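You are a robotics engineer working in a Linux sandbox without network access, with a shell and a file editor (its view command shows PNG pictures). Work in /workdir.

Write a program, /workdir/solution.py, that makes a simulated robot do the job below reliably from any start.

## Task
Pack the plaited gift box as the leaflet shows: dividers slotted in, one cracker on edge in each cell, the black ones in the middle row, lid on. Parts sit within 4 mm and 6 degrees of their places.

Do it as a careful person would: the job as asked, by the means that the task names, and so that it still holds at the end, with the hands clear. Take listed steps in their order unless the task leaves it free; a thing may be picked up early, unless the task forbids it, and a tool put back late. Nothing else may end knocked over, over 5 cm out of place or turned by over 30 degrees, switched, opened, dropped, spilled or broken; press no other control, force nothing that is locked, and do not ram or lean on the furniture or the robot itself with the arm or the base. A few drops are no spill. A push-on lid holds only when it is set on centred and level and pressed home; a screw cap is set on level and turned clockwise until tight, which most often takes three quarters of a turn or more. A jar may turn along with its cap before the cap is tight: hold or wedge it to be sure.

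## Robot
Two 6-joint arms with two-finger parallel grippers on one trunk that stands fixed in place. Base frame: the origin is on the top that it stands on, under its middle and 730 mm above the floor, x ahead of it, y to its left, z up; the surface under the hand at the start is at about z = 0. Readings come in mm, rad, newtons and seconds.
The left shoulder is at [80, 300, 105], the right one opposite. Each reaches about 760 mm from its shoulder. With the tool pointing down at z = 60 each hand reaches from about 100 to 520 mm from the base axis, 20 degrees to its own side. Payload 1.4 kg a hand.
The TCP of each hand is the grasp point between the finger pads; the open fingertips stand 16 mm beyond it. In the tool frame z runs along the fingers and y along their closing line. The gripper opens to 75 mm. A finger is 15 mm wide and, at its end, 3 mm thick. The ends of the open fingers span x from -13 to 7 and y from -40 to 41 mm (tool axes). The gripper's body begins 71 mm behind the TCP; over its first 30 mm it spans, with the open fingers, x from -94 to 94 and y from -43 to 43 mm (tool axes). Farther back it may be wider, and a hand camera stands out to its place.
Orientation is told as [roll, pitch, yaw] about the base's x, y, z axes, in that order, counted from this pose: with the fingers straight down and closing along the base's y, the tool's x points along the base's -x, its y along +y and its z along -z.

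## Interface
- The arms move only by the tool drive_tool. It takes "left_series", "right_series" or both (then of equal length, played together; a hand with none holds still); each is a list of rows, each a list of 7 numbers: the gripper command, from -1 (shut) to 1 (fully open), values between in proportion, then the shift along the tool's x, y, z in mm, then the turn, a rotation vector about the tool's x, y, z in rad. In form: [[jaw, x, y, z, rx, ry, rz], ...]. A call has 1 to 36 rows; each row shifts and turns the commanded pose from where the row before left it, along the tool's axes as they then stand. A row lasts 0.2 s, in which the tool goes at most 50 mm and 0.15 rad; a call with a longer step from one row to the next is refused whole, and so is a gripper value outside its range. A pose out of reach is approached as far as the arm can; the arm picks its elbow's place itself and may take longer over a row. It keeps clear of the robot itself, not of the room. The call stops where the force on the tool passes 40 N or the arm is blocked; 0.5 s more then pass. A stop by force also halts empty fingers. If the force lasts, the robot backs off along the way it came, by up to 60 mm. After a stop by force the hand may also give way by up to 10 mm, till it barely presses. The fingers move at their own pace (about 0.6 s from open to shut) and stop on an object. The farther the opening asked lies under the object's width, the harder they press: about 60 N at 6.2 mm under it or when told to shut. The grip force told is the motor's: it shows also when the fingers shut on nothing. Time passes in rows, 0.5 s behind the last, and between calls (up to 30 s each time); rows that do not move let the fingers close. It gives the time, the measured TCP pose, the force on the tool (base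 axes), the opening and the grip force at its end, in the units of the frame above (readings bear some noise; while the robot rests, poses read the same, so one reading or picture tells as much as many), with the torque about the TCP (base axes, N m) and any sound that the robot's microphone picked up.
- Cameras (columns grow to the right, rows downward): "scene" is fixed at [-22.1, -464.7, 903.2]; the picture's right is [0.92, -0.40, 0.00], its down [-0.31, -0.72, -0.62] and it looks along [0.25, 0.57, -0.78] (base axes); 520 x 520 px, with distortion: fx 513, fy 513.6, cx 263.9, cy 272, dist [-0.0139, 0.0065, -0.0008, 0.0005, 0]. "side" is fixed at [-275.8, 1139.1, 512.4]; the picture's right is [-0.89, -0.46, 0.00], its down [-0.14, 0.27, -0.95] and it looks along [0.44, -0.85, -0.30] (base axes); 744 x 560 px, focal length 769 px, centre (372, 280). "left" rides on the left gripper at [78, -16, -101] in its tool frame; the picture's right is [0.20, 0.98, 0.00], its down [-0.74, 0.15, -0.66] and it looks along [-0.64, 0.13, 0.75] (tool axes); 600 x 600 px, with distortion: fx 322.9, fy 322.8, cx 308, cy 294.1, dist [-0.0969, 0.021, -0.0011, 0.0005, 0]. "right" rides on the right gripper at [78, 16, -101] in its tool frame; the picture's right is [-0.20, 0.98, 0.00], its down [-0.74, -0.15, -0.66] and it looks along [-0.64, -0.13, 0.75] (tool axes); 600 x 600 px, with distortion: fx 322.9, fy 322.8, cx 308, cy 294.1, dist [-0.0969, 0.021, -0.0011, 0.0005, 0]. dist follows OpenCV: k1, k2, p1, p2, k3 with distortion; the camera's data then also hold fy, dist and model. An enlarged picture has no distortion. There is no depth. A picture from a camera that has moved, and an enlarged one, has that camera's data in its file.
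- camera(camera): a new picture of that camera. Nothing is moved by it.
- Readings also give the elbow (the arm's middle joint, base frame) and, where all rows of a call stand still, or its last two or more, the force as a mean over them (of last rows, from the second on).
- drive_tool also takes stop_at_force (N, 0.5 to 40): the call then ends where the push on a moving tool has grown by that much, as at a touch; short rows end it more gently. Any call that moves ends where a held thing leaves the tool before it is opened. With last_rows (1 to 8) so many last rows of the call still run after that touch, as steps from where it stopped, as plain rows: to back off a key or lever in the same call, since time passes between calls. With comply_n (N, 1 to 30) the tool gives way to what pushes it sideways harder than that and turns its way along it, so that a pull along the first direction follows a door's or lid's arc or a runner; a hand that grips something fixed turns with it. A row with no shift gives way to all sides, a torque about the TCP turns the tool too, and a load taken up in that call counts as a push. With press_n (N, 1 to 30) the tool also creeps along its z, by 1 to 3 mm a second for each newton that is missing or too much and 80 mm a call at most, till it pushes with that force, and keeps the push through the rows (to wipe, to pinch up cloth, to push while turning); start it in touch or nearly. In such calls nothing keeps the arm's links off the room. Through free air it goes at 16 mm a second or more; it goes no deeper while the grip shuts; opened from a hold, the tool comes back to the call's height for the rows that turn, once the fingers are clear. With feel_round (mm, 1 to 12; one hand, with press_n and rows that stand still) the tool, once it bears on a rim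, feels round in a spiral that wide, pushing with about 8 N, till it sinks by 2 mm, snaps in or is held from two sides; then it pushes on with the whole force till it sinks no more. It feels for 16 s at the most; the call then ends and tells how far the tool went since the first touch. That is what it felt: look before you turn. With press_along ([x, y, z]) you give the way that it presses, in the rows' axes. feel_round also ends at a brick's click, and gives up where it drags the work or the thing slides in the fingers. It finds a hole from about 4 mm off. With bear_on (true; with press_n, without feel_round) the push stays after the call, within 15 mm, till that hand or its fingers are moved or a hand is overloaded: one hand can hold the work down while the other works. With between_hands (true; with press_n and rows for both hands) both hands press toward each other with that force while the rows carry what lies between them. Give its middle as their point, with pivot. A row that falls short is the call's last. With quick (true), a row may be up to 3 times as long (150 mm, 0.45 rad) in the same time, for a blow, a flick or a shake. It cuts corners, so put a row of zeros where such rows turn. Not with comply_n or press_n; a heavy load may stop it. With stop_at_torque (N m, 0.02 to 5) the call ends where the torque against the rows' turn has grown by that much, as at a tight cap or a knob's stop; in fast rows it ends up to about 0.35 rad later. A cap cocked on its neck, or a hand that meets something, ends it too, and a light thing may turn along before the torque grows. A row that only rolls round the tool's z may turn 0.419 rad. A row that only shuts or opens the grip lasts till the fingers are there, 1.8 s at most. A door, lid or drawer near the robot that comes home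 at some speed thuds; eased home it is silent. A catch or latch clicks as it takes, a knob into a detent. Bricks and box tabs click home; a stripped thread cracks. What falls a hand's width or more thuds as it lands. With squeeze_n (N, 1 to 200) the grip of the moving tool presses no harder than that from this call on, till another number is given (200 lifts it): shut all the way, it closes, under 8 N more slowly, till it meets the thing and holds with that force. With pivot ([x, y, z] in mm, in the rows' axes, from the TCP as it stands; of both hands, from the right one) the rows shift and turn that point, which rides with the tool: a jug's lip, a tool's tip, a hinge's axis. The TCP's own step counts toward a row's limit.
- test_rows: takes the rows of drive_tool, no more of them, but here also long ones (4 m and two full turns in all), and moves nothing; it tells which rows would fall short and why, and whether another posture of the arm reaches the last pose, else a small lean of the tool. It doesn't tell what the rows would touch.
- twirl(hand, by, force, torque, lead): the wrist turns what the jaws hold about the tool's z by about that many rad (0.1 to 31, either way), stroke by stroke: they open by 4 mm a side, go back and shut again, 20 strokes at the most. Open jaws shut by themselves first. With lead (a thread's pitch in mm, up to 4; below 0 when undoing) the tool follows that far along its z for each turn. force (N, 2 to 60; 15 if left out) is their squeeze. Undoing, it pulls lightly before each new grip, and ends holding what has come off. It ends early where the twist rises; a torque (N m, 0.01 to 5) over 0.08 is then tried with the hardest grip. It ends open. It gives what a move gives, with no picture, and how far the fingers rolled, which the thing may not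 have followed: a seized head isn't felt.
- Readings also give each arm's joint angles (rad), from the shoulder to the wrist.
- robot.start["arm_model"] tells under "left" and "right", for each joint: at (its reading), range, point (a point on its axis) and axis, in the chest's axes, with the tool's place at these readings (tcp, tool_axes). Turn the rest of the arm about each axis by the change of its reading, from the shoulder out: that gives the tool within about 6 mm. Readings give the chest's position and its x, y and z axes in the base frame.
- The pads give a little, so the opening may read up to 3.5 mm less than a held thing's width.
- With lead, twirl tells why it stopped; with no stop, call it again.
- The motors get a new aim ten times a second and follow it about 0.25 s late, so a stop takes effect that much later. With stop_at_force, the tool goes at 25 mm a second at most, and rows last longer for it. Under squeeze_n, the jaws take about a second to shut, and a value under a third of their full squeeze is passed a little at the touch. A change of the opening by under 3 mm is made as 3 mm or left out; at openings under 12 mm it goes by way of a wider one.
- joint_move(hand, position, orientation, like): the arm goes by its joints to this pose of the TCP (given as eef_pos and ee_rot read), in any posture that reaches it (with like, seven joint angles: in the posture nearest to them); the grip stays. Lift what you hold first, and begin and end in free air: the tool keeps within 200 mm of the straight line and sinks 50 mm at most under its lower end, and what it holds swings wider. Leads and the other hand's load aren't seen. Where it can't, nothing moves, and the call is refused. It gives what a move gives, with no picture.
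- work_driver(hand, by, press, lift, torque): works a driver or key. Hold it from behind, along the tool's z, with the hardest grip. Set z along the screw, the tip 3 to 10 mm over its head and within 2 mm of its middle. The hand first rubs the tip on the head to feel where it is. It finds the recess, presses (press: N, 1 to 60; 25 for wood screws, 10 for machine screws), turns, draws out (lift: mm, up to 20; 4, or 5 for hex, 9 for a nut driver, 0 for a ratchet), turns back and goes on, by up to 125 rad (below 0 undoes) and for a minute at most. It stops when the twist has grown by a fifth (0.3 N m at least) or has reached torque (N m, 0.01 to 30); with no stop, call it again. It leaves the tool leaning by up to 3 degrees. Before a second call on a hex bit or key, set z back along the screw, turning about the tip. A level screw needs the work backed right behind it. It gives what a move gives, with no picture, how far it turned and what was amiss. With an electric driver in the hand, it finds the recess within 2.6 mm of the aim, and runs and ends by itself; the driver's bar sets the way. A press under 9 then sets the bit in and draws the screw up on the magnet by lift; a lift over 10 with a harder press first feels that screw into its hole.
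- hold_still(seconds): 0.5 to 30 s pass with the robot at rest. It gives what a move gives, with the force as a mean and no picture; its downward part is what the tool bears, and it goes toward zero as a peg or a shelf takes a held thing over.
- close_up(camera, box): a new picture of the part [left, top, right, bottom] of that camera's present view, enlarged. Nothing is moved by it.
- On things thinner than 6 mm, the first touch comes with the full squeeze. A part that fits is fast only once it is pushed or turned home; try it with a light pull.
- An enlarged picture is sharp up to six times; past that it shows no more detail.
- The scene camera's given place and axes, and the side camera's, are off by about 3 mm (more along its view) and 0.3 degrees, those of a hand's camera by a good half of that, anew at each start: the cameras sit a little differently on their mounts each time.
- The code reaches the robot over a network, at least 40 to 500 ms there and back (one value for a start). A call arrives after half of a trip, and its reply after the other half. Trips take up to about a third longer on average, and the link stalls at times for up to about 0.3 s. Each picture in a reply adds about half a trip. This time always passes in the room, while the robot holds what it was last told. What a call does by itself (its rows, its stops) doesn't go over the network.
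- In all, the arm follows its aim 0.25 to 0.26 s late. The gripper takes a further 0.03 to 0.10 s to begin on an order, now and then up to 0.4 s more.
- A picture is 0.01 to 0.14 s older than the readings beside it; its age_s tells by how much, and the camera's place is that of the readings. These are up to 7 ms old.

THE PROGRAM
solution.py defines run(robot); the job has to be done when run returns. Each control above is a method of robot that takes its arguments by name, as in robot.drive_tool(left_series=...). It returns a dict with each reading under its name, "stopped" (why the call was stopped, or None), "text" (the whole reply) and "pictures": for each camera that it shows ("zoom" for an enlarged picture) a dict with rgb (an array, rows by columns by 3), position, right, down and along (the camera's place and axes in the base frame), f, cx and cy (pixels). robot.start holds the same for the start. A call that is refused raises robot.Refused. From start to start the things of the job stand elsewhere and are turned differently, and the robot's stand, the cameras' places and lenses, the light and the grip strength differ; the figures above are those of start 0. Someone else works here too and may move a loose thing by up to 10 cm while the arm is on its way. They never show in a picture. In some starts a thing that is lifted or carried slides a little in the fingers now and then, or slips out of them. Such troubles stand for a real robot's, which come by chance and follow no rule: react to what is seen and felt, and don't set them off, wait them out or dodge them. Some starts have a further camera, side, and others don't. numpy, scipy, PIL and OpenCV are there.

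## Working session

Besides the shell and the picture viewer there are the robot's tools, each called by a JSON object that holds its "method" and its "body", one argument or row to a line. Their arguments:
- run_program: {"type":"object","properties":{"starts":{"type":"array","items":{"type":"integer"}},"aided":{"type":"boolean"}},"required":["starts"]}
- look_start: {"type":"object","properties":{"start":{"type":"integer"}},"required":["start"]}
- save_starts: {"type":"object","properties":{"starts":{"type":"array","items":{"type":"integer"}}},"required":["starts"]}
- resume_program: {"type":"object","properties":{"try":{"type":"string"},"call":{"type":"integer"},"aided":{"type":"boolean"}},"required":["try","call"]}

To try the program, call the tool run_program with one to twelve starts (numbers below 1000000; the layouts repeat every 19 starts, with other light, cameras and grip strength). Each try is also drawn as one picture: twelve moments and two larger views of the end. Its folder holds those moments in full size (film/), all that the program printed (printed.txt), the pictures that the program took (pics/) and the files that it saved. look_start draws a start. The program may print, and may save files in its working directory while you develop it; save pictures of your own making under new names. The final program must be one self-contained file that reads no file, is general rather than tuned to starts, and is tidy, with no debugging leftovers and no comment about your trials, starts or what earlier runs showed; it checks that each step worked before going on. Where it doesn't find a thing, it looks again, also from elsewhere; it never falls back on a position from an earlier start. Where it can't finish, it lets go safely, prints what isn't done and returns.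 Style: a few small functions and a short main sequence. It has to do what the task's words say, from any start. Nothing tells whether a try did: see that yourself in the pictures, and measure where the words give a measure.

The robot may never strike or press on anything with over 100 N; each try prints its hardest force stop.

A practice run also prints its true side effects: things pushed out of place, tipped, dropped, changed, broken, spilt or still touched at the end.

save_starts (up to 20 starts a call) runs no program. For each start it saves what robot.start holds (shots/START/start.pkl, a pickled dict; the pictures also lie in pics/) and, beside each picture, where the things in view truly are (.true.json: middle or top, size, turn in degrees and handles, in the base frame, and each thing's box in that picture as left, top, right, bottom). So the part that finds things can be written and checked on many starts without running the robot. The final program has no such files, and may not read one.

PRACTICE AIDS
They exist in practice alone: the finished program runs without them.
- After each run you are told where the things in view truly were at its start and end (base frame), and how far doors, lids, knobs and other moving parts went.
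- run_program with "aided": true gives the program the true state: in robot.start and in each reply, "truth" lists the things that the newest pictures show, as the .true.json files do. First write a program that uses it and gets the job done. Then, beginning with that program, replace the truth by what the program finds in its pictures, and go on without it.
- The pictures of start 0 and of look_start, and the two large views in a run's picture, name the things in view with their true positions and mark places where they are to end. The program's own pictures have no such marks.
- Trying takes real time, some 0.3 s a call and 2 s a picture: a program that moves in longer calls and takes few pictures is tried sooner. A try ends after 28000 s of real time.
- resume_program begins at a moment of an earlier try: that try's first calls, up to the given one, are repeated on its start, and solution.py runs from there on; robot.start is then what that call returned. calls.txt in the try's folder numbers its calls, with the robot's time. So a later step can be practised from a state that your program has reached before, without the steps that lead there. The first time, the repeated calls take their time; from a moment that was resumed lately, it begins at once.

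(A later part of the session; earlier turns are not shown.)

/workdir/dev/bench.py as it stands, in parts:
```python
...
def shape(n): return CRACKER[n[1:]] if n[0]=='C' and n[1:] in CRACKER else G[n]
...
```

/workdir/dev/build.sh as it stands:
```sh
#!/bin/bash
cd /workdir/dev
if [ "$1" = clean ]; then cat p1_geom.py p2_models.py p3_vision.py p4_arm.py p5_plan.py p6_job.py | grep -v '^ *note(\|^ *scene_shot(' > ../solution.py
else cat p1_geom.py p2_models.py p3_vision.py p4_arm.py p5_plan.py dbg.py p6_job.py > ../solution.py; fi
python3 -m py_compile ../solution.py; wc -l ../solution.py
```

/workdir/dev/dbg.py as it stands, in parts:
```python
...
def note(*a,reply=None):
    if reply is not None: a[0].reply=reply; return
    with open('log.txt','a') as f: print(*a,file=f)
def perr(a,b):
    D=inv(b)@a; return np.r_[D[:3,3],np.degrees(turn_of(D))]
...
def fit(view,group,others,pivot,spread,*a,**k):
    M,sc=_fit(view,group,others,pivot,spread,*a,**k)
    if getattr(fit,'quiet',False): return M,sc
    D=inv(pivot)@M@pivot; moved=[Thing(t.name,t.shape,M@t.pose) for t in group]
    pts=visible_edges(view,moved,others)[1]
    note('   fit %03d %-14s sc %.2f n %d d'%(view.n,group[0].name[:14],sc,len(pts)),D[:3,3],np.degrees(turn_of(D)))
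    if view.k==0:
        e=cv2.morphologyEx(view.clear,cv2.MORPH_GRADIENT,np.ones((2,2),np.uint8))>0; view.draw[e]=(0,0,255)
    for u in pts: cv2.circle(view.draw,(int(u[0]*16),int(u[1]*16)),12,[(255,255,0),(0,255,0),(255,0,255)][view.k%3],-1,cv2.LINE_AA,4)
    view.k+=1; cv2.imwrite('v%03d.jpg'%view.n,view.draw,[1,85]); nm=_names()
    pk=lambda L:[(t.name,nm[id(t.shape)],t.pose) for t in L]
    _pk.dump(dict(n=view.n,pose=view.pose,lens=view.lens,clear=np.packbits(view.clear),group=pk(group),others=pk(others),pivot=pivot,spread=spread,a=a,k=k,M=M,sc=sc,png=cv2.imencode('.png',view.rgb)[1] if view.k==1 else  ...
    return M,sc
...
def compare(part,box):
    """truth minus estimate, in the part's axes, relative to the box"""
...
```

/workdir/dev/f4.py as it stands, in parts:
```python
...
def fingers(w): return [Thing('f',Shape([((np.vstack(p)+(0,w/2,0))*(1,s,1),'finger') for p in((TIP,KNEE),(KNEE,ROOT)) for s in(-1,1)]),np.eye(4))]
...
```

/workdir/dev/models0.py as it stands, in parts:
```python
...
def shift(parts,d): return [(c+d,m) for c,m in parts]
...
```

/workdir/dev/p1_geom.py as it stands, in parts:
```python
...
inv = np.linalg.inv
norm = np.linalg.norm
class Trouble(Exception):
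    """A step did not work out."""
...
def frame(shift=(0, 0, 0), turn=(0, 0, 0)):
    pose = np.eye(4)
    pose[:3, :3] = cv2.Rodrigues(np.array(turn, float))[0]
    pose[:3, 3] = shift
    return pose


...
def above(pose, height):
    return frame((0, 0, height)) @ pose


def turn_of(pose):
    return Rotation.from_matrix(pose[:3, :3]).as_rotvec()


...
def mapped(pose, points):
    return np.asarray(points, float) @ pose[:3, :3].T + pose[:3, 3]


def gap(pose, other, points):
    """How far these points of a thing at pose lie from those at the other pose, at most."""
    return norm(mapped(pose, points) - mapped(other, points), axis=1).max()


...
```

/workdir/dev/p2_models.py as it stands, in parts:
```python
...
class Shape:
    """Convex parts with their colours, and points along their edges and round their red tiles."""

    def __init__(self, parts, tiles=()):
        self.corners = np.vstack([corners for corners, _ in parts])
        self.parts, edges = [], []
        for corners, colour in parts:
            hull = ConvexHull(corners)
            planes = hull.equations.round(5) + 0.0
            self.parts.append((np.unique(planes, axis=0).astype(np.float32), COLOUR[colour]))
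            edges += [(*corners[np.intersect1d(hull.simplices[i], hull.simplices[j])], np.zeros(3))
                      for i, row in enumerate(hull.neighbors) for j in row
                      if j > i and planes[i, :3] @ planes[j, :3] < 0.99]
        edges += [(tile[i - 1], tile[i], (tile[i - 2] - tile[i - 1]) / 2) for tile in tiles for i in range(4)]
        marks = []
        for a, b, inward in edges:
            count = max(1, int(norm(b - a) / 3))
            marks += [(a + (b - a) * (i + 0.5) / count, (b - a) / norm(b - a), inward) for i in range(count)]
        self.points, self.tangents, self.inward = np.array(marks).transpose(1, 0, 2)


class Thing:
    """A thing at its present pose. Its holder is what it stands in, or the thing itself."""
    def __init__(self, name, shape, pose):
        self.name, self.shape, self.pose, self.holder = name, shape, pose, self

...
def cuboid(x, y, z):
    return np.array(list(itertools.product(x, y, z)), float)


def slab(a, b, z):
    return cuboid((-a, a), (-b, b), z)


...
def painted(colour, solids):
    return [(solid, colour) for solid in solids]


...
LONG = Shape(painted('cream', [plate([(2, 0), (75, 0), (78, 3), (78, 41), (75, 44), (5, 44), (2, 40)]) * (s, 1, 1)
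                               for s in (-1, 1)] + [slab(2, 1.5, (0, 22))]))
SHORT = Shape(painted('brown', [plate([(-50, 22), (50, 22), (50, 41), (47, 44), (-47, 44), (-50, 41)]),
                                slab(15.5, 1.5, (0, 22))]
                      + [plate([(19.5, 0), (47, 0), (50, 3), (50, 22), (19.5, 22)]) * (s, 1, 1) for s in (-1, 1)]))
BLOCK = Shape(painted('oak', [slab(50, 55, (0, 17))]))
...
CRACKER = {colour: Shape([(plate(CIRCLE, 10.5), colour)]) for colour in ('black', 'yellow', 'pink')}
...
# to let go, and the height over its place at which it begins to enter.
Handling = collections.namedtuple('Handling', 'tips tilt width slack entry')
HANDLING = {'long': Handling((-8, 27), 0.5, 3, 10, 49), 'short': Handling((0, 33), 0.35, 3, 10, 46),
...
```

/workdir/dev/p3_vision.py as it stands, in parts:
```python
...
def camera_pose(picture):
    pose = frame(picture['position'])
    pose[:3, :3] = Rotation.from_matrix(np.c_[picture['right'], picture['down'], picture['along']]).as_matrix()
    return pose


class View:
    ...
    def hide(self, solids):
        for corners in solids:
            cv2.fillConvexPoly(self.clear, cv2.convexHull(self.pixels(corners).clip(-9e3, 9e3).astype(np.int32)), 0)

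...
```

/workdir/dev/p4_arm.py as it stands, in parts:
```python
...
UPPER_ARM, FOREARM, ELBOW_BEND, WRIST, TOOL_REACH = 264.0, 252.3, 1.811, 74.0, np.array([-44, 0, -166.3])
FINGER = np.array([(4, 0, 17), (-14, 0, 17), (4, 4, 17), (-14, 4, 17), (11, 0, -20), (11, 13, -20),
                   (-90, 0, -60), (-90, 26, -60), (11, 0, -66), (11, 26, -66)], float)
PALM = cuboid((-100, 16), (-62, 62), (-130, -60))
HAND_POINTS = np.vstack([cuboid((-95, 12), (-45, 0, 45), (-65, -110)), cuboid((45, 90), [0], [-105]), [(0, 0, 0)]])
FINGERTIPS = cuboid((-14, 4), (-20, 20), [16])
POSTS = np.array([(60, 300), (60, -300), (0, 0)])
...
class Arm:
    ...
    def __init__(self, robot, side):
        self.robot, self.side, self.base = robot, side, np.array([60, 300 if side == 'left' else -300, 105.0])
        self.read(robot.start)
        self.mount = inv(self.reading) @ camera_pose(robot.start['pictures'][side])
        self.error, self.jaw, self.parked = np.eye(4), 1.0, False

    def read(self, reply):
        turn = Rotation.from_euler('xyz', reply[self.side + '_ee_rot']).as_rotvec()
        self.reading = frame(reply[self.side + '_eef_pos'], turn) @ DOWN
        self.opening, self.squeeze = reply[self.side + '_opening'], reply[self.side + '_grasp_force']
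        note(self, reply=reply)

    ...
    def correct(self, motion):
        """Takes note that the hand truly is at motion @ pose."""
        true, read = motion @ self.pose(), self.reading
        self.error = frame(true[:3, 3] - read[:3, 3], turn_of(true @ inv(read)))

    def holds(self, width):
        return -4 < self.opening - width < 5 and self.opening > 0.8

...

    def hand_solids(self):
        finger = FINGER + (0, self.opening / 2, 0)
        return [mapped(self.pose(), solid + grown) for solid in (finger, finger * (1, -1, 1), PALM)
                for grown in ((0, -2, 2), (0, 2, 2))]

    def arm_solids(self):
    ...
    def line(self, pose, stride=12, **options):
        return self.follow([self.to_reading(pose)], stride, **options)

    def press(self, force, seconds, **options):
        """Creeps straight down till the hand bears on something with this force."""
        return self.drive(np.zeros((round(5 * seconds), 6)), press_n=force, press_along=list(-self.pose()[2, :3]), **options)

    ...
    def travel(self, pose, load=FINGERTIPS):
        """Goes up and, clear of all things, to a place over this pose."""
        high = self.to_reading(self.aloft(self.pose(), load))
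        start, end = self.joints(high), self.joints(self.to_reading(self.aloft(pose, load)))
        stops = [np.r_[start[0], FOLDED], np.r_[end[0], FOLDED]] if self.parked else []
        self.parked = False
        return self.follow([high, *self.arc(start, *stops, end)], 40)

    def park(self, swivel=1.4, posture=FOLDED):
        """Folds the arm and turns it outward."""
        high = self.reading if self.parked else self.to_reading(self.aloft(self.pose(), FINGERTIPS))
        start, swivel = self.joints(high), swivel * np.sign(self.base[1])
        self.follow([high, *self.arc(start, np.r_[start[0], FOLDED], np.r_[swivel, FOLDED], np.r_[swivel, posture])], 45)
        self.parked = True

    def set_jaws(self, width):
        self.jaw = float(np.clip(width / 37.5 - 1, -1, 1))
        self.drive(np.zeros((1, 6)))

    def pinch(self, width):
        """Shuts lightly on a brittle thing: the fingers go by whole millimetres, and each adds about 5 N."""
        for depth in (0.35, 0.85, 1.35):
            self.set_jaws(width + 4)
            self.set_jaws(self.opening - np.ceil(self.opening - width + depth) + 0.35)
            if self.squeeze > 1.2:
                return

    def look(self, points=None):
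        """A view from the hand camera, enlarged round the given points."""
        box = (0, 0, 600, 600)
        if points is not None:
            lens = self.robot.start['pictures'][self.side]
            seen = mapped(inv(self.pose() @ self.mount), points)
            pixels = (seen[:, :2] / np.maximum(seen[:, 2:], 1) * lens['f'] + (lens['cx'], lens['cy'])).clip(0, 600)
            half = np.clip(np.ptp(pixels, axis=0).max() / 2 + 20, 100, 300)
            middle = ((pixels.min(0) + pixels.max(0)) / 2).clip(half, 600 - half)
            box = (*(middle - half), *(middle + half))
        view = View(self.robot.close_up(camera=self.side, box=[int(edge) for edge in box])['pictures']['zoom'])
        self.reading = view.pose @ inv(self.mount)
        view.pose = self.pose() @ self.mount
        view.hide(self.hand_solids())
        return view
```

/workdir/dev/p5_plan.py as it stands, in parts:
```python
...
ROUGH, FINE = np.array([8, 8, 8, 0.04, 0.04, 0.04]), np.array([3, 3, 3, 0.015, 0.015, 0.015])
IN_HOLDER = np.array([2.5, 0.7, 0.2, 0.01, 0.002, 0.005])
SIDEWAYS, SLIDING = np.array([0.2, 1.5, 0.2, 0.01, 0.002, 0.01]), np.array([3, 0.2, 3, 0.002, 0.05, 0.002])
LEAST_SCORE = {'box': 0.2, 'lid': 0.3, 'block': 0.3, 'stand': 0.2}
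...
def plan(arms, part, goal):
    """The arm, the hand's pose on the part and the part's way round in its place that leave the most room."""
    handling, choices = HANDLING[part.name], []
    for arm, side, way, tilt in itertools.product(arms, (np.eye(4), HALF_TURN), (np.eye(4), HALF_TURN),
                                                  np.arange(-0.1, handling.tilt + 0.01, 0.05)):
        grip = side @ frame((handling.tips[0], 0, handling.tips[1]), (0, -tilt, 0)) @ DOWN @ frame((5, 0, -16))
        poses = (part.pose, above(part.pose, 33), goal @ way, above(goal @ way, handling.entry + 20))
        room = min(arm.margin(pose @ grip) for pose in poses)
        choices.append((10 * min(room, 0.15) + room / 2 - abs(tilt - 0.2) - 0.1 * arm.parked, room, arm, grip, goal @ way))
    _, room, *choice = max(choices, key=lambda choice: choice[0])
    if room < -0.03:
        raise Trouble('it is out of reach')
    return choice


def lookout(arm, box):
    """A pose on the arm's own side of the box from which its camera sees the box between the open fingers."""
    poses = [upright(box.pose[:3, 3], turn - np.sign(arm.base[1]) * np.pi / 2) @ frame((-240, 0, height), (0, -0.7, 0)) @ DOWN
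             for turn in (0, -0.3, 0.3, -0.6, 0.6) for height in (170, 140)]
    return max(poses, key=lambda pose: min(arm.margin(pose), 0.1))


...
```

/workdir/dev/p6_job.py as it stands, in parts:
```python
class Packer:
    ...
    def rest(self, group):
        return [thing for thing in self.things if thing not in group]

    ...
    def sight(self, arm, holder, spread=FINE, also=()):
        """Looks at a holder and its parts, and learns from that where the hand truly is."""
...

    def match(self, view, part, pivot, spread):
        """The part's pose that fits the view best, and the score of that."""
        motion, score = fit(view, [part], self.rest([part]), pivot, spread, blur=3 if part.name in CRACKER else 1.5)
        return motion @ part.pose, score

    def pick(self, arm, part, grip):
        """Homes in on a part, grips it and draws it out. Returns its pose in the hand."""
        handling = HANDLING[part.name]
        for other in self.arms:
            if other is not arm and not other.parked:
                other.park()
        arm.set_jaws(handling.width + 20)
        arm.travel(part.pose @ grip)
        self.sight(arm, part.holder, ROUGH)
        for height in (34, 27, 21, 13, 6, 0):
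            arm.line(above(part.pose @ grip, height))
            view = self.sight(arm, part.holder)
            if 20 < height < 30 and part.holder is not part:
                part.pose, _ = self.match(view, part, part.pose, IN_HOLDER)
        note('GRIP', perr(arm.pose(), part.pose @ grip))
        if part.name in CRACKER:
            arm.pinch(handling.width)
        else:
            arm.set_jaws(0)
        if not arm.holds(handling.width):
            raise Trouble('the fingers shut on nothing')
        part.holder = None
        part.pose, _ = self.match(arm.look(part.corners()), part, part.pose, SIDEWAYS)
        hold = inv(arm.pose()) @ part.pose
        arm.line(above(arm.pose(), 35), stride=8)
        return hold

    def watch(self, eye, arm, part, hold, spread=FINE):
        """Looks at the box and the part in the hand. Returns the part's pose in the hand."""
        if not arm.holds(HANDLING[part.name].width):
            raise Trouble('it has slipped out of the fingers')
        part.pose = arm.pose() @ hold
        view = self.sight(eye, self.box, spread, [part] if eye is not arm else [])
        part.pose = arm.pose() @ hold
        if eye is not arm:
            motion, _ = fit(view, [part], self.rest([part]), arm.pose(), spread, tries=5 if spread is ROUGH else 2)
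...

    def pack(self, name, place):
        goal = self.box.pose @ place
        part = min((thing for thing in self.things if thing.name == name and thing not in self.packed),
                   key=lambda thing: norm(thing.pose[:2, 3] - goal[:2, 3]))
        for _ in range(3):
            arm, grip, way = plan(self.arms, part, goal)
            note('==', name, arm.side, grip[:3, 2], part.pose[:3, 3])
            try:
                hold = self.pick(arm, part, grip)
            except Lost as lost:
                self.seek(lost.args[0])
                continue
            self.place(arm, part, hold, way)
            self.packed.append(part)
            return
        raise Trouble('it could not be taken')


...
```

{"method": "run_program", "body": {
  "starts": [0,2,6,16],
  "aided": true
}}

```text
start 0: the program ran to its end; ended at 325 s after 325 calls; force stops 0; side effects: none; picture: runs/019_start0/film.png
truly, at the start (base frame, mm): plaited lid middle [433.0, -148.0, 36.0], turned -78.0 degrees; long cream divider middle [449.0, 294.0, 27.0], turned -95.0 degrees; long cream divider middle [487.0, 290.0, 27.0], turned -95.0 degrees; short brown divider middle [411.0, 297.0, 27.0], turned -95.0 degrees; black fried cracker middle [149.0, 237.0, 38.0], turned -73.0 degrees; yellow fried cracker middle [202.0, 254.0, 38.0], turned -73.0 degrees; pink fried cracker middle [255.0, 271.0, 38.0], turned -73.0 degrees; pink fried cracker middle [134.0, -159.0, 38.0], turned -60.0 degrees; black fried cracker middle [183.0, -131.0, 38.0], turned -60.0 degrees; yellow fried cracker middle [231.0, -102.0, 38.0], turned -60.0 degrees; slotted block middle [449.0, 294.0, 9.0], turned -95.0 degrees; orange crank wheel middle [308.0, 445.0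, 23.0], turned -90.0 degrees; cooling stand middle [202.0, 254.0, 17.0], turned -73.0 degrees; clear lid middle [445.0, 490.0, 13.0], turned -90.0 degrees; brass bush middle [235.0, 470.0, 5.0], turned -90.0 degrees; plaited gift box middle [290.0, 70.0, 32.0], turned -90.0 degrees
truly, at the end (base frame, mm): plaited lid middle [433.0, -148.0, 36.0], turned -78.0 degrees; long cream divider middle [309.0, 71.0, 32.0], turned 90.0 degrees; long cream divider middle [274.0, 71.0, 32.0], turned 90.0 degrees; short brown divider middle [292.0, 71.0, 32.0], turned 179.0 degrees; black fried cracker middle [293.0, 109.0, 44.0], turned -91.0 degrees; yellow fried cracker middle [202.0, 254.0, 38.0], turned -73.0 degrees; pink fried cracker middle [255.0, 271.0, 38.0], turned -73.0 degrees; pink fried cracker middle [134.0, -159.0, 38.0], turned -60.0 degrees; black fried cracker middle [295.0, 33.0, 44.0], turned -89.0 degrees; yellow fried cracker middle [231.0, -102.0, 38.0], turned -60.0 degrees
Not done: black Trouble('it does not go home')

start 2: the program ran to its end; ended at 238 s after 225 calls; force stops 0; side effects: gf cross is still touched; picture: runs/019_start2/film.png
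truly, at the start (base frame, mm): plaited lid middle [457.0, -212.0, 36.0], turned -92.0 degrees; long cream divider middle [461.0, 15.0, 27.0], turned -84.0 degrees; long cream divider middle [499.0, 19.0, 27.0], turned -84.0 degrees; short brown divider middle [423.0, 11.0, 27.0], turned -84.0 degrees; black fried cracker middle [239.0, 162.0, 38.0], turned -104.0 degrees; yellow fried cracker middle [293.0, 148.0, 38.0], turned -104.0 degrees; pink fried cracker middle [348.0, 135.0, 38.0], turned -104.0 degrees; pink fried cracker middle [225.0, -293.0, 38.0], turned -71.0 degrees; black fried cracker middle [278.0, -276.0, 38.0], turned -71.0 degrees; yellow fried cracker middle [332.0, -258.0, 38.0], turned -71.0 degrees; clear lid middle [445.0, 340.0, 13.0], turned -90.0 degrees; orange crank wheel middle [308.0, 295.0, 23.0], turned -90.0 degrees; white gear middle [320.0, 390.0, 6.0], turned -90.0 degrees; cooling stand middle [278.0, -276.0, 17.0], turned -71.0 degrees; brass bush middle [235.0, 320.0, 5.0], turned -90.0 degrees; cooling stand middle [293.0, 148.0, 17.0], turned -104.0 degrees
truly, at the end (base frame, mm): plaited lid middle [457.0, -212.0, 36.0], turned -92.0 degrees; long cream divider middle [309.0, -81.0, 32.0], turned -90.0 degrees; long cream divider middle [274.0, -80.0, 32.0], turned -90.0 degrees; short brown divider middle [-408.0, 749.0, 138.0], turned 138.0 degrees; black fried cracker middle [239.0, 162.0, 38.0], turned -104.0 degrees; yellow fried cracker middle [293.0, 148.0, 38.0], turned -104.0 degrees; pink fried cracker middle [348.0, 135.0, 38.0], turned -104.0 degrees; pink fried cracker middle [225.0, -293.0, 38.0], turned -71.0 degrees; black fried cracker middle [278.0, -276.0, 38.0], turned -71.0 degrees; yellow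 fried cracker middle [332.0, -258.0, 38.0], turned -71.0 degrees
Not done: short Trouble('it does not go home')

start 6: the program ran to its end; ended at 565 s after 541 calls; force stops 0; side effects: gf lid is still touched; picture: runs/019_start6/film.png
truly, at the start (base frame, mm): plaited lid middle [431.0, -603.0, 36.0], turned -64.0 degrees; long cream divider middle [453.0, -160.0, 27.0], turned -121.0 degrees; long cream divider middle [486.0, -179.0, 27.0], turned -121.0 degrees; short brown divider middle [421.0, -140.0, 27.0], turned -121.0 degrees; black fried cracker middle [166.0, -141.0, 38.0], turned -97.0 degrees; yellow fried cracker middle [222.0, -148.0, 38.0], turned -97.0 degrees; pink fried cracker middle [277.0, -155.0, 38.0], turned -97.0 degrees; pink fried cracker middle [165.0, -576.0, 38.0], turned -121.0 degrees; black fried cracker middle [213.0, -605.0, 38.0], turned -121.0 degrees; yellow fried cracker middle [261.0, -633.0, 38.0], turned -121.0 degrees; blue gear bridge middle [405.0, 311.0, 19.0], turned -90.0 degrees; spinner base middle [295.0, 311.0, 77.0], turned -90.0 degrees; green axle cap middle [480.0, 240.0, 9.0], turned -90.0 degrees; plaited gift box middle [290.0, -380.0, 32.0], turned -90.0 degrees; small yellow gear middle [485.0, 170.0, 12.0], turned -90.0 degrees; slotted block middle [453.0, -160.0, 9.0], turned -121.0 degrees
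truly, at the end (base frame, mm): plaited lid middle [-425.0, -732.0, 123.0], turned -136.0 degrees; long cream divider middle [308.0, -379.0, 32.0], turned 91.0 degrees; long cream divider middle [272.0, -381.0, 32.0], turned 91.0 degrees; short brown divider middle [290.0, -380.0, 32.0], turned -175.0 degrees; black fried cracker middle [288.0, -342.0, 44.0], turned 91.0 degrees; yellow fried cracker middle [322.0, -338.0, 44.0], turned 91.0 degrees; pink fried cracker middle [257.0, -344.0, 44.0], turned 90.0 degrees; pink fried cracker middle [256.0, -421.0, 44.0], turned -89.0 degrees; black fried cracker middle [290.0, -420.0, 43.0], turned -89.0 degrees; yellow fried cracker middle [325.0, -423.0, 44.0], turned -89.0 degrees
Not done: lid Trouble('it does not go home')

start 16: the program ran to its end; ended at 214 s after 189 calls; force stops 0; side effects: gf cross is still touched; picture: runs/019_start16/film.png
truly, at the start (base frame, mm): plaited lid middle [420.0, -230.0, 36.0], turned -90.0 degrees; long cream divider middle [385.0, 186.0, 27.0], turned -93.0 degrees; long cream divider middle [423.0, 184.0, 27.0], turned -93.0 degrees; short brown divider middle [347.0, 188.0, 27.0], turned -93.0 degrees; black fried cracker middle [172.0, 220.0, 38.0], turned -112.0 degrees; yellow fried cracker middle [224.0, 199.0, 38.0], turned -112.0 degrees; pink fried cracker middle [276.0, 178.0, 38.0], turned -112.0 degrees; pink fried cracker middle [206.0, -266.0, 38.0], turned -70.0 degrees; black fried cracker middle [258.0, -247.0, 38.0], turned -70.0 degrees; yellow fried cracker middle [311.0, -227.0, 38.0], turned -70.0 degrees; clear lid middle [395.0, 390.0, 13.0], turned -90.0 degrees; slotted block middle [385.0, 186.0, 9.0], turned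 -93.0 degrees; cooling stand middle [258.0, -247.0, 17.0], turned -70.0 degrees; orange crank wheel middle [258.0, 345.0, 23.0], turned -90.0 degrees; white gear middle [270.0, 440.0, 6.0], turned -90.0 degrees; cooling stand middle [224.0, 199.0, 17.0], turned -112.0 degrees
truly, at the end (base frame, mm): plaited lid middle [420.0, -230.0, 36.0], turned -90.0 degrees; long cream divider middle [256.0, -32.0, 32.0], turned -90.0 degrees; long cream divider middle [221.0, -32.0, 32.0], turned -90.0 degrees; short brown divider middle [-425.0, 742.0, 166.0], turned 136.0 degrees; black fried cracker middle [172.0, 220.0, 38.0], turned -112.0 degrees; yellow fried cracker middle [224.0, 199.0, 38.0], turned -112.0 degrees; pink fried cracker middle [276.0, 178.0, 38.0], turned -112.0 degrees; pink fried cracker middle [206.0, -266.0, 38.0], turned -70.0 degrees; black fried cracker middle [258.0, -247.0, 38.0], turned -70.0 degrees; yellow fried cracker middle [311.0, -227.0, 38.0], turned -70.0 degrees
Not done: short Trouble('it does not go home')
```

```bash
cd /workdir/dev; grep -n "^COLOUR\|^HANDLING\|^SOUGHT" p*.py; cat > patch1.py <<'E'
import re
def sub(f,a,b,n=1):
    s=open(f).read(); assert a in s,(f,a); open(f,'w').write(s.replace(a,b) if n==0 else s.replace(a,b,n))
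E
wc -l p*.py; tail -5 p1_geom.py; head -12 p2_models.py
```

```text
p2_models.py:4:COLOUR = {name: np.array(value) for name, value in dict(
p2_models.py:102:SOUGHT = {
p2_models.py:117:HANDLING = {'long': Handling((-8, 27), 0.5, 3, 10, 49), 'short': Handling((0, 33), 0.35, 3, 10, 46),
   65 p1_geom.py
  119 p2_models.py
  185 p3_vision.py
  169 p4_arm.py
   58 p5_plan.py
  170 p6_job.py
    3 patch1.py
  769 total

HALF_TURN = upright((0, 0, 0), np.pi)
DOWN = frame(turn=(0, np.pi, 0))


# ---------------------------------------------------------------- models of the things

# Colours are log(red / green), log(green / blue) and a quarter of log(green).
COLOUR = {name: np.array(value) for name, value in dict(
    table=(0.25, 0.22, 1.12), straw=(0.14, 0.42, 1.28), red=(0.85, 0.20, 1.02), cream=(0.05, 0.11, 1.30),
    brown=(0.42, 0.45, 1.18), oak=(0.30, 0.36, 1.13), black=(0.35, 0.03, 0.95), yellow=(0.15, 0.55, 1.30),
    pink=(0.50, 0.12, 1.25)).items()}


class Shape:
    """Convex parts with their colours, and points along their edges and round their red tiles."""
```

```bash
cd /workdir/dev; cat > /tmp/p.py <<'E'
from patch1 import sub
sub('p2_models.py',"    pink=(0.50, 0.12, 1.25)).items()}","    pink=(0.50, 0.12, 1.25), grey=(0.08, 0.05, 0.95)).items()}")
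sub('p2_models.py',"def __init__(self, parts, tiles=()):","def __init__(self, parts, tiles=(), pitch=3):")
sub('p2_models.py',"int(norm(b - a) / 3))","int(norm(b - a) / pitch))")
sub('p2_models.py',"+ [slab(2, 1.5, (0, 22))]))","+ [slab(2, 1.5, (0, 22))]), pitch=1)")
sub('p2_models.py',"(19.5, 22)]) * (s, 1, 1) for s in (-1, 1)]))","(19.5, 22)]) * (s, 1, 1) for s in (-1, 1)]), pitch=1)")
s=open('p4_arm.py').read()
a=s.index('FINGER = np.array'); b=s.index('PALM =')
s=s[:a]+'''FINGER_CUTS = [cuboid((-7.6, 4.9), (0.4, 3.2), [16]), cuboid((-31.3, 4.9), (1.7, 8), [-10.7]),
               cuboid((-52.9, 5.4), (2.8, 17.6), [-35]), cuboid((-90, 10), (0, 28), [-62])]
'''+s[b:]
open('p4_arm.py','w').write(s)
f='p4_arm.py'
sub(f,"FINGERTIPS = cuboid((-14, 4), (-20, 20), [16])","FINGERTIPS = cuboid((-8, 5), (-20, 20), [16])")
sub(f,"""        self.mount = inv(self.reading) @ camera_pose(robot.start['pictures'][side])
        self.error, self.jaw, self.parked = np.eye(4), 1.0, False
""","""        self.mount = self.given_mount = inv(self.reading) @ camera_pose(robot.start['pictures'][side])
        self.error, self.jaw, self.parked, self.hold, self.mount_errors = np.eye(4), 1.0, False, None, []
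""")
sub(f,"""    def hand_solids(self):
        finger = FINGER + (0, self.opening / 2, 0)
        return [mapped(self.pose(), solid + grown) for solid in (finger, finger * (1, -1, 1), PALM)
                for grown in ((0, -2, 2), (0, 2, 2))]
""","""    def fingers(self):
        return [(np.vstack(cuts) + (0, self.opening / 2, 0)) * (1, side, 1)
                for cuts in zip(FINGER_CUTS, FINGER_CUTS[1:]) for side in (-1, 1)]

    def hand_solids(self):
        return [mapped(self.pose(), solid + grown) for solid in (*self.fingers(), PALM) for grown in ((1, -1.5, 1), (1, 1.5, 1))]
""")
sub(f,"""    def press(self""","""    def shift(self, way, stride=4):
        \"\"\"Moves the hand's aim by this much, wherever the hand has got to.\"\"\"
        return self.line(frame(way) @ self.pose(), stride)

    def press(self""")
sub(f,"""        self.reading = view.pose @ inv(self.mount)
        view.pose = self.pose() @ self.mount
        view.hide(self.hand_solids())
        return view
""","""        self.reading = view.pose @ inv(self.given_mount)
        if self.hold is None:
            self.find_fingers(view)
        view.pose = self.pose() @ self.mount
        view.hide(self.hand_solids())
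        return view

    def find_fingers(self, view):
        \"\"\"Learns from the empty fingers in the view how the camera truly sits on the hand.\"\"\"
        view.pose, fingers = self.given_mount, Thing('fingers', Shape(painted('grey', self.fingers()[:4])), np.eye(4))
        motion, score = fit(view, [fingers], [], np.eye(4), np.array([2, 2, 2, 0.002, 0.002, 0.002]), tries=3)
        if score > 0.12:
            self.mount_errors.append(motion[:3, 3])
            self.mount = frame(-np.median(self.mount_errors, axis=0)) @ self.given_mount
""")
sub('p5_plan.py',"frame((5, 0, -16))","frame((1.5, 0, -16))")
sub('p5_plan.py',"SIDEWAYS, SLIDING = np.array([0.2, 1.5, 0.2, 0.01, 0.002, 0.01]), np.array([3, 0.2, 3, 0.002, 0.05, 0.002])","IN_HAND = np.array([2, 0.1, 2, 0.002, 0.02, 0.002])")
s=open('p6_job.py').read()
a=s.index('    def match(self'); b=s.index('    def pack(self')
s=s[:a]+'''    def match(self, view, part, pivot, spread):
        """The part's pose that fits the view best, and the score of that."""
        motion, score = fit(view, [part], self.rest([part]), pivot, spread, blur=3 if part.name in CRACKER else 1.5)
        return motion @ part.pose, score

    def pick(self, arm, part, grip):
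        """Homes in on a part, grips it and draws it out."""
        handling = HANDLING[part.name]
        for other in self.arms:
            if other is not arm and not other.parked:
                other.park()
        arm.set_jaws(handling.width + 20)
        arm.travel(part.pose @ grip)
        self.sight(arm, part.holder, ROUGH)
        for height in (34, 27, 21, 13, 6, 0):
            arm.line(above(part.pose @ grip, height))
            view = self.sight(arm, part.holder)
            if height == 21 and part.holder is not part:
                pose, score = self.match(view, part, part.pose, IN_HOLDER)
                part.pose = pose if score > 0.35 else part.pose
        off = inv(arm.pose()) @ part.pose @ grip
        note('GRIP', perr(arm.pose(), part.pose @ grip), 'mount', (arm.given_mount - arm.mount)[:3, 3], len(arm.mount_errors))
        if part.name in CRACKER:
            arm.pinch(handling.width)
        else:
            arm.set_jaws(0)
        if not arm.holds(handling.width):
            raise Trouble('the fingers shut on nothing')
        part.holder, arm.hold = None, frame(off[:3, 3] * (1, 0, 1), turn_of(off) * (0, 1, 0)) @ inv(grip)
        arm.shift((0, 0, 35), stride=8)

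    def watch(self, eye, arm, part, spread=FINE):
        """Looks at the box and at the part in the hand."""
        if not arm.holds(HANDLING[part.name].width):
            raise Trouble('it has slipped out of the fingers')
        part.pose = arm.pose() @ arm.hold
        view = self.sight(eye, self.box, spread, [part] if eye is not arm else [])
        part.pose = arm.pose() @ arm.hold
        if eye is not arm:
            motion, _ = fit(view, [part], self.rest([part]), arm.pose(), spread, tries=5 if spread is ROUGH else 2)
            arm.correct(motion)
            part.pose = arm.pose() @ arm.hold
            return
        pose, score = self.match(view, part, part.pose @ frame(inv(arm.hold)[:3, 3]), IN_HAND)
        if score > 0.25:
            if gap(pose, part.pose, part.shape.corners) > 4:
                arm.hold = inv(arm.pose()) @ pose
            part.pose = pose

    def enter(self, eye, arm, part, goal):
        """Lowers the part step by step, keeping it lined up; tells whether it has entered."""
        handling, aim = HANDLING[part.name], goal
        for height in handling.entry + np.array([28, 21, 15, 10, 6, 2, -2, -6, -10]):
            arm.line(above(aim, height) @ inv(part.pose) @ arm.pose(), stride=5)
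            for nudges in itertools.count():
                self.watch(eye, arm, part)
                off = inv(goal) @ part.pose
                note('ERR', height, perr(part.pose, goal), compare(part, self.box))
                if height > handling.entry or off[2, 3] < max(height + 3, handling.entry - 5):
                    break
                if nudges == 3:
                    return False
                downhill = goal[:3, :2] @ (off[:2, 2] * handling.nudge)
                nudge = 1.3 * downhill / (norm(downhill) + 1e-9)
                aim = frame(nudge) @ aim
                arm.shift(nudge)
        return True

    def place(self, arm, part, goal):
        """Carries a part over its place, lines it up, lowers it home and lets go."""
        handling = HANDLING[part.name]
        arm.travel(goal @ inv(arm.hold), np.vstack([FINGERTIPS, mapped(arm.hold, part.shape.corners)]))
        eye = arm
        if part.name == 'lid':
            eye = next(other for other in self.arms if other is not arm)
            eye.set_jaws(75)
            eye.travel(lookout(eye, self.box))
        self.watch(eye, arm, part, ROUGH)
        if not any(self.enter(eye, arm, part, goal) for _ in range(3)):
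            raise Trouble('it does not go in')
        for height in (27, 18, 11, 5, -1) if part.name in CRACKER else (6, -2):
            if part.name in CRACKER:
                arm.line(above(goal, height) @ inv(part.pose) @ arm.pose(), stride=5)
            else:
                arm.shift((0, 0, min(0, height + goal[2, 3] - part.pose[2, 3])))
            self.watch(eye, arm, part)
            note('ERR', height, perr(part.pose, goal), compare(part, self.box))
        arm.set_jaws(handling.width + handling.slack)
        arm.hold = None
        arm.shift((0, 0, 30), stride=6)
        part.pose, part.holder = goal, self.box
        pose, score = self.match(self.sight(eye, self.box), part, goal, np.array([2, 2, 2, 0.03, 0.01, 0.02]))
        note('AFTER', round(score, 2), perr(pose, goal), compare(Thing(part.name, part.shape, pose), self.box))

'''+s[b:]
s=s.replace("hold = self.pick(arm, part, grip)","self.pick(arm, part, grip)").replace("self.place(arm, part, hold, way)","self.place(arm, part, way)")
open('p6_job.py','w').write(s)
s=open('p2_models.py').read()
a=s.index("Handling = ")
s=s[:a]+'''Handling = collections.namedtuple('Handling', 'tips tilt width slack entry nudge')
HANDLING = {'long': Handling((-8, 27), 0.5, 3, 10, 49, (1, 0)), 'short': Handling((0, 33), 0.35, 3, 10, 48, (1, 0)),
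            'lid': Handling((0, 55), 0.6, 16, 14, 18, (-1, -1)),
            **dict.fromkeys(CRACKER, Handling((0, 16), 0.6, 23, 4, 44, (0, 0)))}


'''
open('p2_models.py','w').write(s)
sub('dbg.py',"    if getattr(fit,'quiet',False): return M,sc\n","    if getattr(fit,'quiet',False): return M,sc\n    if group[0].name=='fingers': note('   fing %03d sc %.2f'%(view.n,sc),M[:3,3]); return M,sc\n")
E
PYTHONPATH=. python3 /tmp/p.py && ./build.sh; cd ..; grep -E "^ERR|^==|AFTER|stopped|GRIP|TEXT" runs/019_start6/log.txt | cut -c1-200 | awk '/^== (black|yellow|pink)/{m=1} /^== lid/{m=2} m==1&&/^(==|AFTER|ERR -1)/{print} m==2{print}' | head -70
```

```text
886 ../solution.py
== black right [-0.2  0.  -1. ] [ 171.9 -142.6   38.5]
ERR -1 [-0.   0.5  0.4  0.1  0.1  0.1] true-est [-2.2  1.5 -0.5] y0 t90
AFTER [-0.2  1.1  0.4  0.2 -0.  -0. ] true-est [-2.   1.8 -0.4] y0 t90
== black right [ 0.2  0.  -1. ] [ 220.  -607.7   38.5]
ERR -1 [-0.3  0.1  0.5  0.2  0.   0.1] true-est [-1.  -2.2  0.5] y1 t91
AFTER [-0.5  0.2 -0.6 -0.5 -0.   0.1] true-est [ 0.2 -2.3  0.6] y1 t90
== yellow right [-0.2  0.  -1. ] [ 227.4 -149.8   38.5]
ERR -1 [ 0.1 -0.  -0.1 -0.3  0.   0. ] true-est [-2.4  1.   1.1] y0 t91
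AFTER [-0.2  0.4  1.3 -1.4  0.   0.6] true-est [-2.1  1.6 -1.3] y0 t90
== yellow right [ 0.2  0.  -1. ] [ 267.4 -637.5   38.5]
ERR -1 [-0.1 -0.4 -0.5  0.2  0.5 -0.1] true-est [3.  0.3 1.5] y0 t89
AFTER [-0.6  0.7 -0.5  0.5 -0.  -0. ] true-est [ 3.4 -1.8  0.5] y0 t90
== pink right [-0.2  0.  -1. ] [ 282.9 -157.    38.5]
ERR -1 [-1.2 -0.  -0.3  1.4  0.1  0.2] true-est [-2.   1.   1.2] y1 t91
AFTER [-0.6  1.   1.3 -0.3  0.   0.2] true-est [-3.6  0.9 -1.3] y1 t90
== pink right [ 0.2  0.  -1. ] [ 172.6 -577.9   38.5]
ERR -1 [ 0.3 -0.9 -0.5  0.2  0.  -0.2] true-est [ 2.3 -1.2  1.5] y0 t87
AFTER [ 1.  -2.5  0.8 -0.5 -0.   0.1] true-est [ 2.7 -1.6 -0.8] y0 t90
== lid right [ 0.3  0.  -1. ] [ 439.6 -609.6    0. ]
GRIP [-1.1 -0.  -0.3 -0.2 -0.3  0.1]
ERR 46 [ 2.   2.2 48.8 -0.  -0.5 -0.4] true-est [ 1.3 -1.2 -0.8] y0 t0
ERR 39 [-0.2 -0.6 38.  -0.6 -0.1 -0.1] true-est [ 1.3 -0.8 -1. ] y1 t1
ERR 33 [-1.5 -0.4 32.8  0.2  0.1 -0.2] true-est [ 2.4  0.5 -0.8] y1 t1
ERR 28 [-0.1 -0.  28.7  0.4  0.2  0.2] true-est [ 2.   0.2 -1.7] y1 t1
ERR 24 [ 0.2  0.9 24.8  0.3  0.   0.1] true-est [ 2.8  0.2 -1.8] y1 t1
ERR 20 [-1.2 -1.8 19.9  0.5  0.3 -0.5] true-est [ 3.   1.1 -0.9] y0 t1
ERR 16 [-0.7 -1.  17.7  0.5  0.4 -0.4] true-est [ 3.4  1.3 -0.7] y1 t1
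ERR 12 [-0.6 -1.1 17.6  0.4  0.4 -0.5] true-est [ 3.3  1.4 -1.5] y1 t1
   TEXT ["right joints allow a turn about the tool's z of: [0.524, -3.665]", 'the right tool went since the first touch: [-0.7, 3.0, -15.0]', 'stopped in row 10 (right hand): it sank and bears again, 
  r t484 n10 sum [0. 0. 0.] at [ 295.9 -369.5  112.4] F [0.3, -0.2, 0.3] op 15.4 56.2 stopped in row 10 (right hand): it sank and bears again, or is held from two sides; the commanded pose is now  
ERR 12 [-0.2 -2.8  4.8 -0.1 -2.7 -1.4] true-est [ 1.7  3.8 -2.8] y1 t0
ERR 46 [-0.8  1.3 44.4 -0.3  0.3  0.2] true-est [ 2.6  2.6 -3.4] y3 t3
ERR 39 [-1.3 -1.8 37.6 -0.7  1.1  0.5] true-est [ 3.7  2.4 -3.5] y3 t3
ERR 33 [-0.3  1.6 31.9  0.2  1.7  0.9] true-est [ 2.3  0.4 -0.8] y2 t2
ERR 28 [-0.5  1.3 27.8  0.3  0.2  0.4] true-est [ 2.4  0.9 -0.8] y1 t1
ERR 24 [-0.6  0.  24.1  0.3 -0.   0. ] true-est [ 2.6  0.1 -1.1] y1 t0
ERR 20 [-0.7 -1.2 21.7  0.5  0.2 -0.7] true-est [ 2.5  1.5 -0.7] y1 t0
ERR 16 [ 0.5  0.1 18.3  0.2  0.  -0.4] true-est [ 3.4  2.1 -0.3] y1 t0
ERR 12 [ 1.1  0.6 18.   0.5  0.  -0.2] true-est [ 2.9  2.7 -1. ] y1 t0
   TEXT ["right joints allow a turn about the tool's z of: [0.524, -3.665]", 'the right tool went since the first touch: [3.3, 4.8, -4.5]', 'stopped in row 10 (right hand): it sank and bears again, or
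  r t510 n10 sum [0. 0. 0.] at [ 301.2 -369.2  124. ] F [0.2, 0.2, -1.2] op 15.4 55.5 stopped in row 10 (right hand): it sank and bears again, or is held from two sides; the commanded pose is now  
ERR 12 [-1.1 -0.5 15.3 -3.5 -1.2  0.3] true-est [ 1.9  1.4 -1.2] y2 t5
ERR 46 [-3.3  0.  42.2 -0.6  0.6  0.9] true-est [ 2.9  0.5 -1.1] y2 t1
ERR 39 [-1.1  0.5 38.9 -0.4  0.4  0.5] true-est [ 1.8  0.2 -0.9] y2 t1
ERR 33 [-0.7 -0.7 33.   0.2  0.3 -0.2] true-est [ 2.5  0.9 -1. ] y1 t0
ERR 28 [ 1.   1.2 28.4  0.4  0.1 -0.1] true-est [ 1.9  0.1 -0.4] y1 t0
ERR 24 [ 1.  -0.5 24.6  0.  -0.1 -0.1] true-est [ 2.1  0.5 -0.6] y1 t0
ERR 20 [-0.7 -1.7 19.9  0.2  0.  -0.4] true-est [2.7 1.8 0. ] y1 t0
ERR 16 [-0.   0.8 17.7  0.4  0.2 -0.3] true-est [1.9 1.5 0.3] y1 t0
ERR 12 [ 0.1  0.7 17.6  0.5  0.2 -0.3] true-est [1.8 1.6 0.4] y1 t0
   TEXT ["right joints allow a turn about the tool's z of: [0.524, -3.665]", 'the right tool went since the first touch: [2.6, 0.1, -1.7]']
ERR 12 [ 0.4  2.8 16.9 -0.5  0.4  2.2] true-est [1.4 1.9 0.1] y4 t1
```

{"method": "run_program", "body": {
  "starts": [0,2,16],
  "aided": true
}}

```text
start 0: the program ran to its end; ended at 142 s after 94 calls; force stops 0; side effects: gf long0 is still touched; picture: runs/020_start0/film.png
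truly, at the start (base frame, mm): plaited lid middle [433.0, -148.0, 36.0], turned -78.0 degrees; long cream divider middle [449.0, 294.0, 27.0], turned -95.0 degrees; long cream divider middle [487.0, 290.0, 27.0], turned -95.0 degrees; short brown divider middle [411.0, 297.0, 27.0], turned -95.0 degrees; black fried cracker middle [149.0, 237.0, 38.0], turned -73.0 degrees; yellow fried cracker middle [202.0, 254.0, 38.0], turned -73.0 degrees; pink fried cracker middle [255.0, 271.0, 38.0], turned -73.0 degrees; pink fried cracker middle [134.0, -159.0, 38.0], turned -60.0 degrees; black fried cracker middle [183.0, -131.0, 38.0], turned -60.0 degrees; yellow fried cracker middle [231.0, -102.0, 38.0], turned -60.0 degrees; slotted block middle [449.0, 294.0, 9.0], turned -95.0 degrees; orange crank wheel middle [308.0, 445.0, 23.0], turned -90.0 degrees; cooling stand middle [202.0, 254.0, 17.0], turned -73.0 degrees; clear lid middle [445.0, 490.0, 13.0], turned -90.0 degrees; brass bush middle [235.0, 470.0, 5.0], turned -90.0 degrees; plaited gift box middle [290.0, 70.0, 32.0], turned -90.0 degrees
truly, at the end (base frame, mm): plaited lid middle [433.0, -148.0, 36.0], turned -78.0 degrees; long cream divider middle [-442.0, 752.0, 204.0], turned -41.0 degrees; long cream divider middle [482.0, 290.0, 27.0], turned -96.0 degrees; short brown divider middle [408.0, 298.0, 27.0], turned -96.0 degrees; black fried cracker middle [149.0, 237.0, 38.0], turned -73.0 degrees; yellow fried cracker middle [202.0, 254.0, 38.0], turned -73.0 degrees; pink fried cracker middle [255.0, 271.0, 38.0], turned -73.0 degrees; pink fried cracker middle [134.0, -159.0, 38.0], turned -60.0 degrees; black fried cracker middle [183.0, -131.0, 38.0], turned -60.0 degrees; yellow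 fried cracker middle [231.0, -102.0, 38.0], turned -60.0 degrees
Not done: long Trouble('it does not go in')

start 2: the program ran to its end; ended at 329 s after 270 calls; force stops 0; side effects: none; picture: runs/020_start2/film.png
truly, at the start (base frame, mm): plaited lid middle [457.0, -212.0, 36.0], turned -92.0 degrees; long cream divider middle [461.0, 15.0, 27.0], turned -84.0 degrees; long cream divider middle [499.0, 19.0, 27.0], turned -84.0 degrees; short brown divider middle [423.0, 11.0, 27.0], turned -84.0 degrees; black fried cracker middle [239.0, 162.0, 38.0], turned -104.0 degrees; yellow fried cracker middle [293.0, 148.0, 38.0], turned -104.0 degrees; pink fried cracker middle [348.0, 135.0, 38.0], turned -104.0 degrees; pink fried cracker middle [225.0, -293.0, 38.0], turned -71.0 degrees; black fried cracker middle [278.0, -276.0, 38.0], turned -71.0 degrees; yellow fried cracker middle [332.0, -258.0, 38.0], turned -71.0 degrees; clear lid middle [445.0, 340.0, 13.0], turned -90.0 degrees; orange crank wheel middle [308.0, 295.0, 23.0], turned -90.0 degrees; white gear middle [320.0, 390.0, 6.0], turned -90.0 degrees; cooling stand middle [278.0, -276.0, 17.0], turned -71.0 degrees; brass bush middle [235.0, 320.0, 5.0], turned -90.0 degrees; cooling stand middle [293.0, 148.0, 17.0], turned -104.0 degrees
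truly, at the end (base frame, mm): plaited lid middle [457.0, -212.0, 36.0], turned -92.0 degrees; long cream divider middle [308.0, -78.0, 32.0], turned -90.0 degrees; long cream divider middle [272.0, -78.0, 32.0], turned -90.0 degrees; short brown divider middle [290.0, -78.0, 32.0], turned -1.0 degrees; black fried cracker middle [291.0, -39.0, 44.0], turned -90.0 degrees; yellow fried cracker middle [261.0, 141.0, 46.0], turned -82.0 degrees; pink fried cracker middle [348.0, 135.0, 39.0], turned -104.0 degrees; pink fried cracker middle [226.0, -293.0, 39.0], turned -72.0 degrees; black fried cracker middle [291.0, -117.0, 44.0], turned 90.0 degrees; yellow fried cracker middle [332.0, -258.0, 38.0], turned -72.0 degrees
Not done: yellow Lost(<<run_path>.Thing object at 0x7f0c058fc520>)

start 16: the program ran to its end; ended at 267 s after 164 calls; force stops 0; side effects: none; picture: runs/020_start16/film.png
truly, at the start (base frame, mm): plaited lid middle [420.0, -230.0, 36.0], turned -90.0 degrees; long cream divider middle [385.0, 186.0, 27.0], turned -93.0 degrees; long cream divider middle [423.0, 184.0, 27.0], turned -93.0 degrees; short brown divider middle [347.0, 188.0, 27.0], turned -93.0 degrees; black fried cracker middle [172.0, 220.0, 38.0], turned -112.0 degrees; yellow fried cracker middle [224.0, 199.0, 38.0], turned -112.0 degrees; pink fried cracker middle [276.0, 178.0, 38.0], turned -112.0 degrees; pink fried cracker middle [206.0, -266.0, 38.0], turned -70.0 degrees; black fried cracker middle [258.0, -247.0, 38.0], turned -70.0 degrees; yellow fried cracker middle [311.0, -227.0, 38.0], turned -70.0 degrees; clear lid middle [395.0, 390.0, 13.0], turned -90.0 degrees; slotted block middle [385.0, 186.0, 9.0], turned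 -93.0 degrees; cooling stand middle [258.0, -247.0, 17.0], turned -70.0 degrees; orange crank wheel middle [258.0, 345.0, 23.0], turned -90.0 degrees; white gear middle [270.0, 440.0, 6.0], turned -90.0 degrees; cooling stand middle [224.0, 199.0, 17.0], turned -112.0 degrees
truly, at the end (base frame, mm): plaited lid middle [420.0, -230.0, 36.0], turned -90.0 degrees; long cream divider middle [256.0, -30.0, 32.0], turned -90.0 degrees; long cream divider middle [222.0, -30.0, 32.0], turned -90.0 degrees; short brown divider middle [347.0, 188.0, 27.0], turned -93.0 degrees; black fried cracker middle [172.0, 220.0, 38.0], turned -112.0 degrees; yellow fried cracker middle [224.0, 199.0, 38.0], turned -112.0 degrees; pink fried cracker middle [276.0, 178.0, 38.0], turned -112.0 degrees; pink fried cracker middle [206.0, -266.0, 38.0], turned -70.0 degrees; black fried cracker middle [258.0, -247.0, 38.0], turned -70.0 degrees; yellow fried cracker middle [311.0, -227.0, 38.0], turned -70.0 degrees
Not done: short Trouble('it could not be taken')
```

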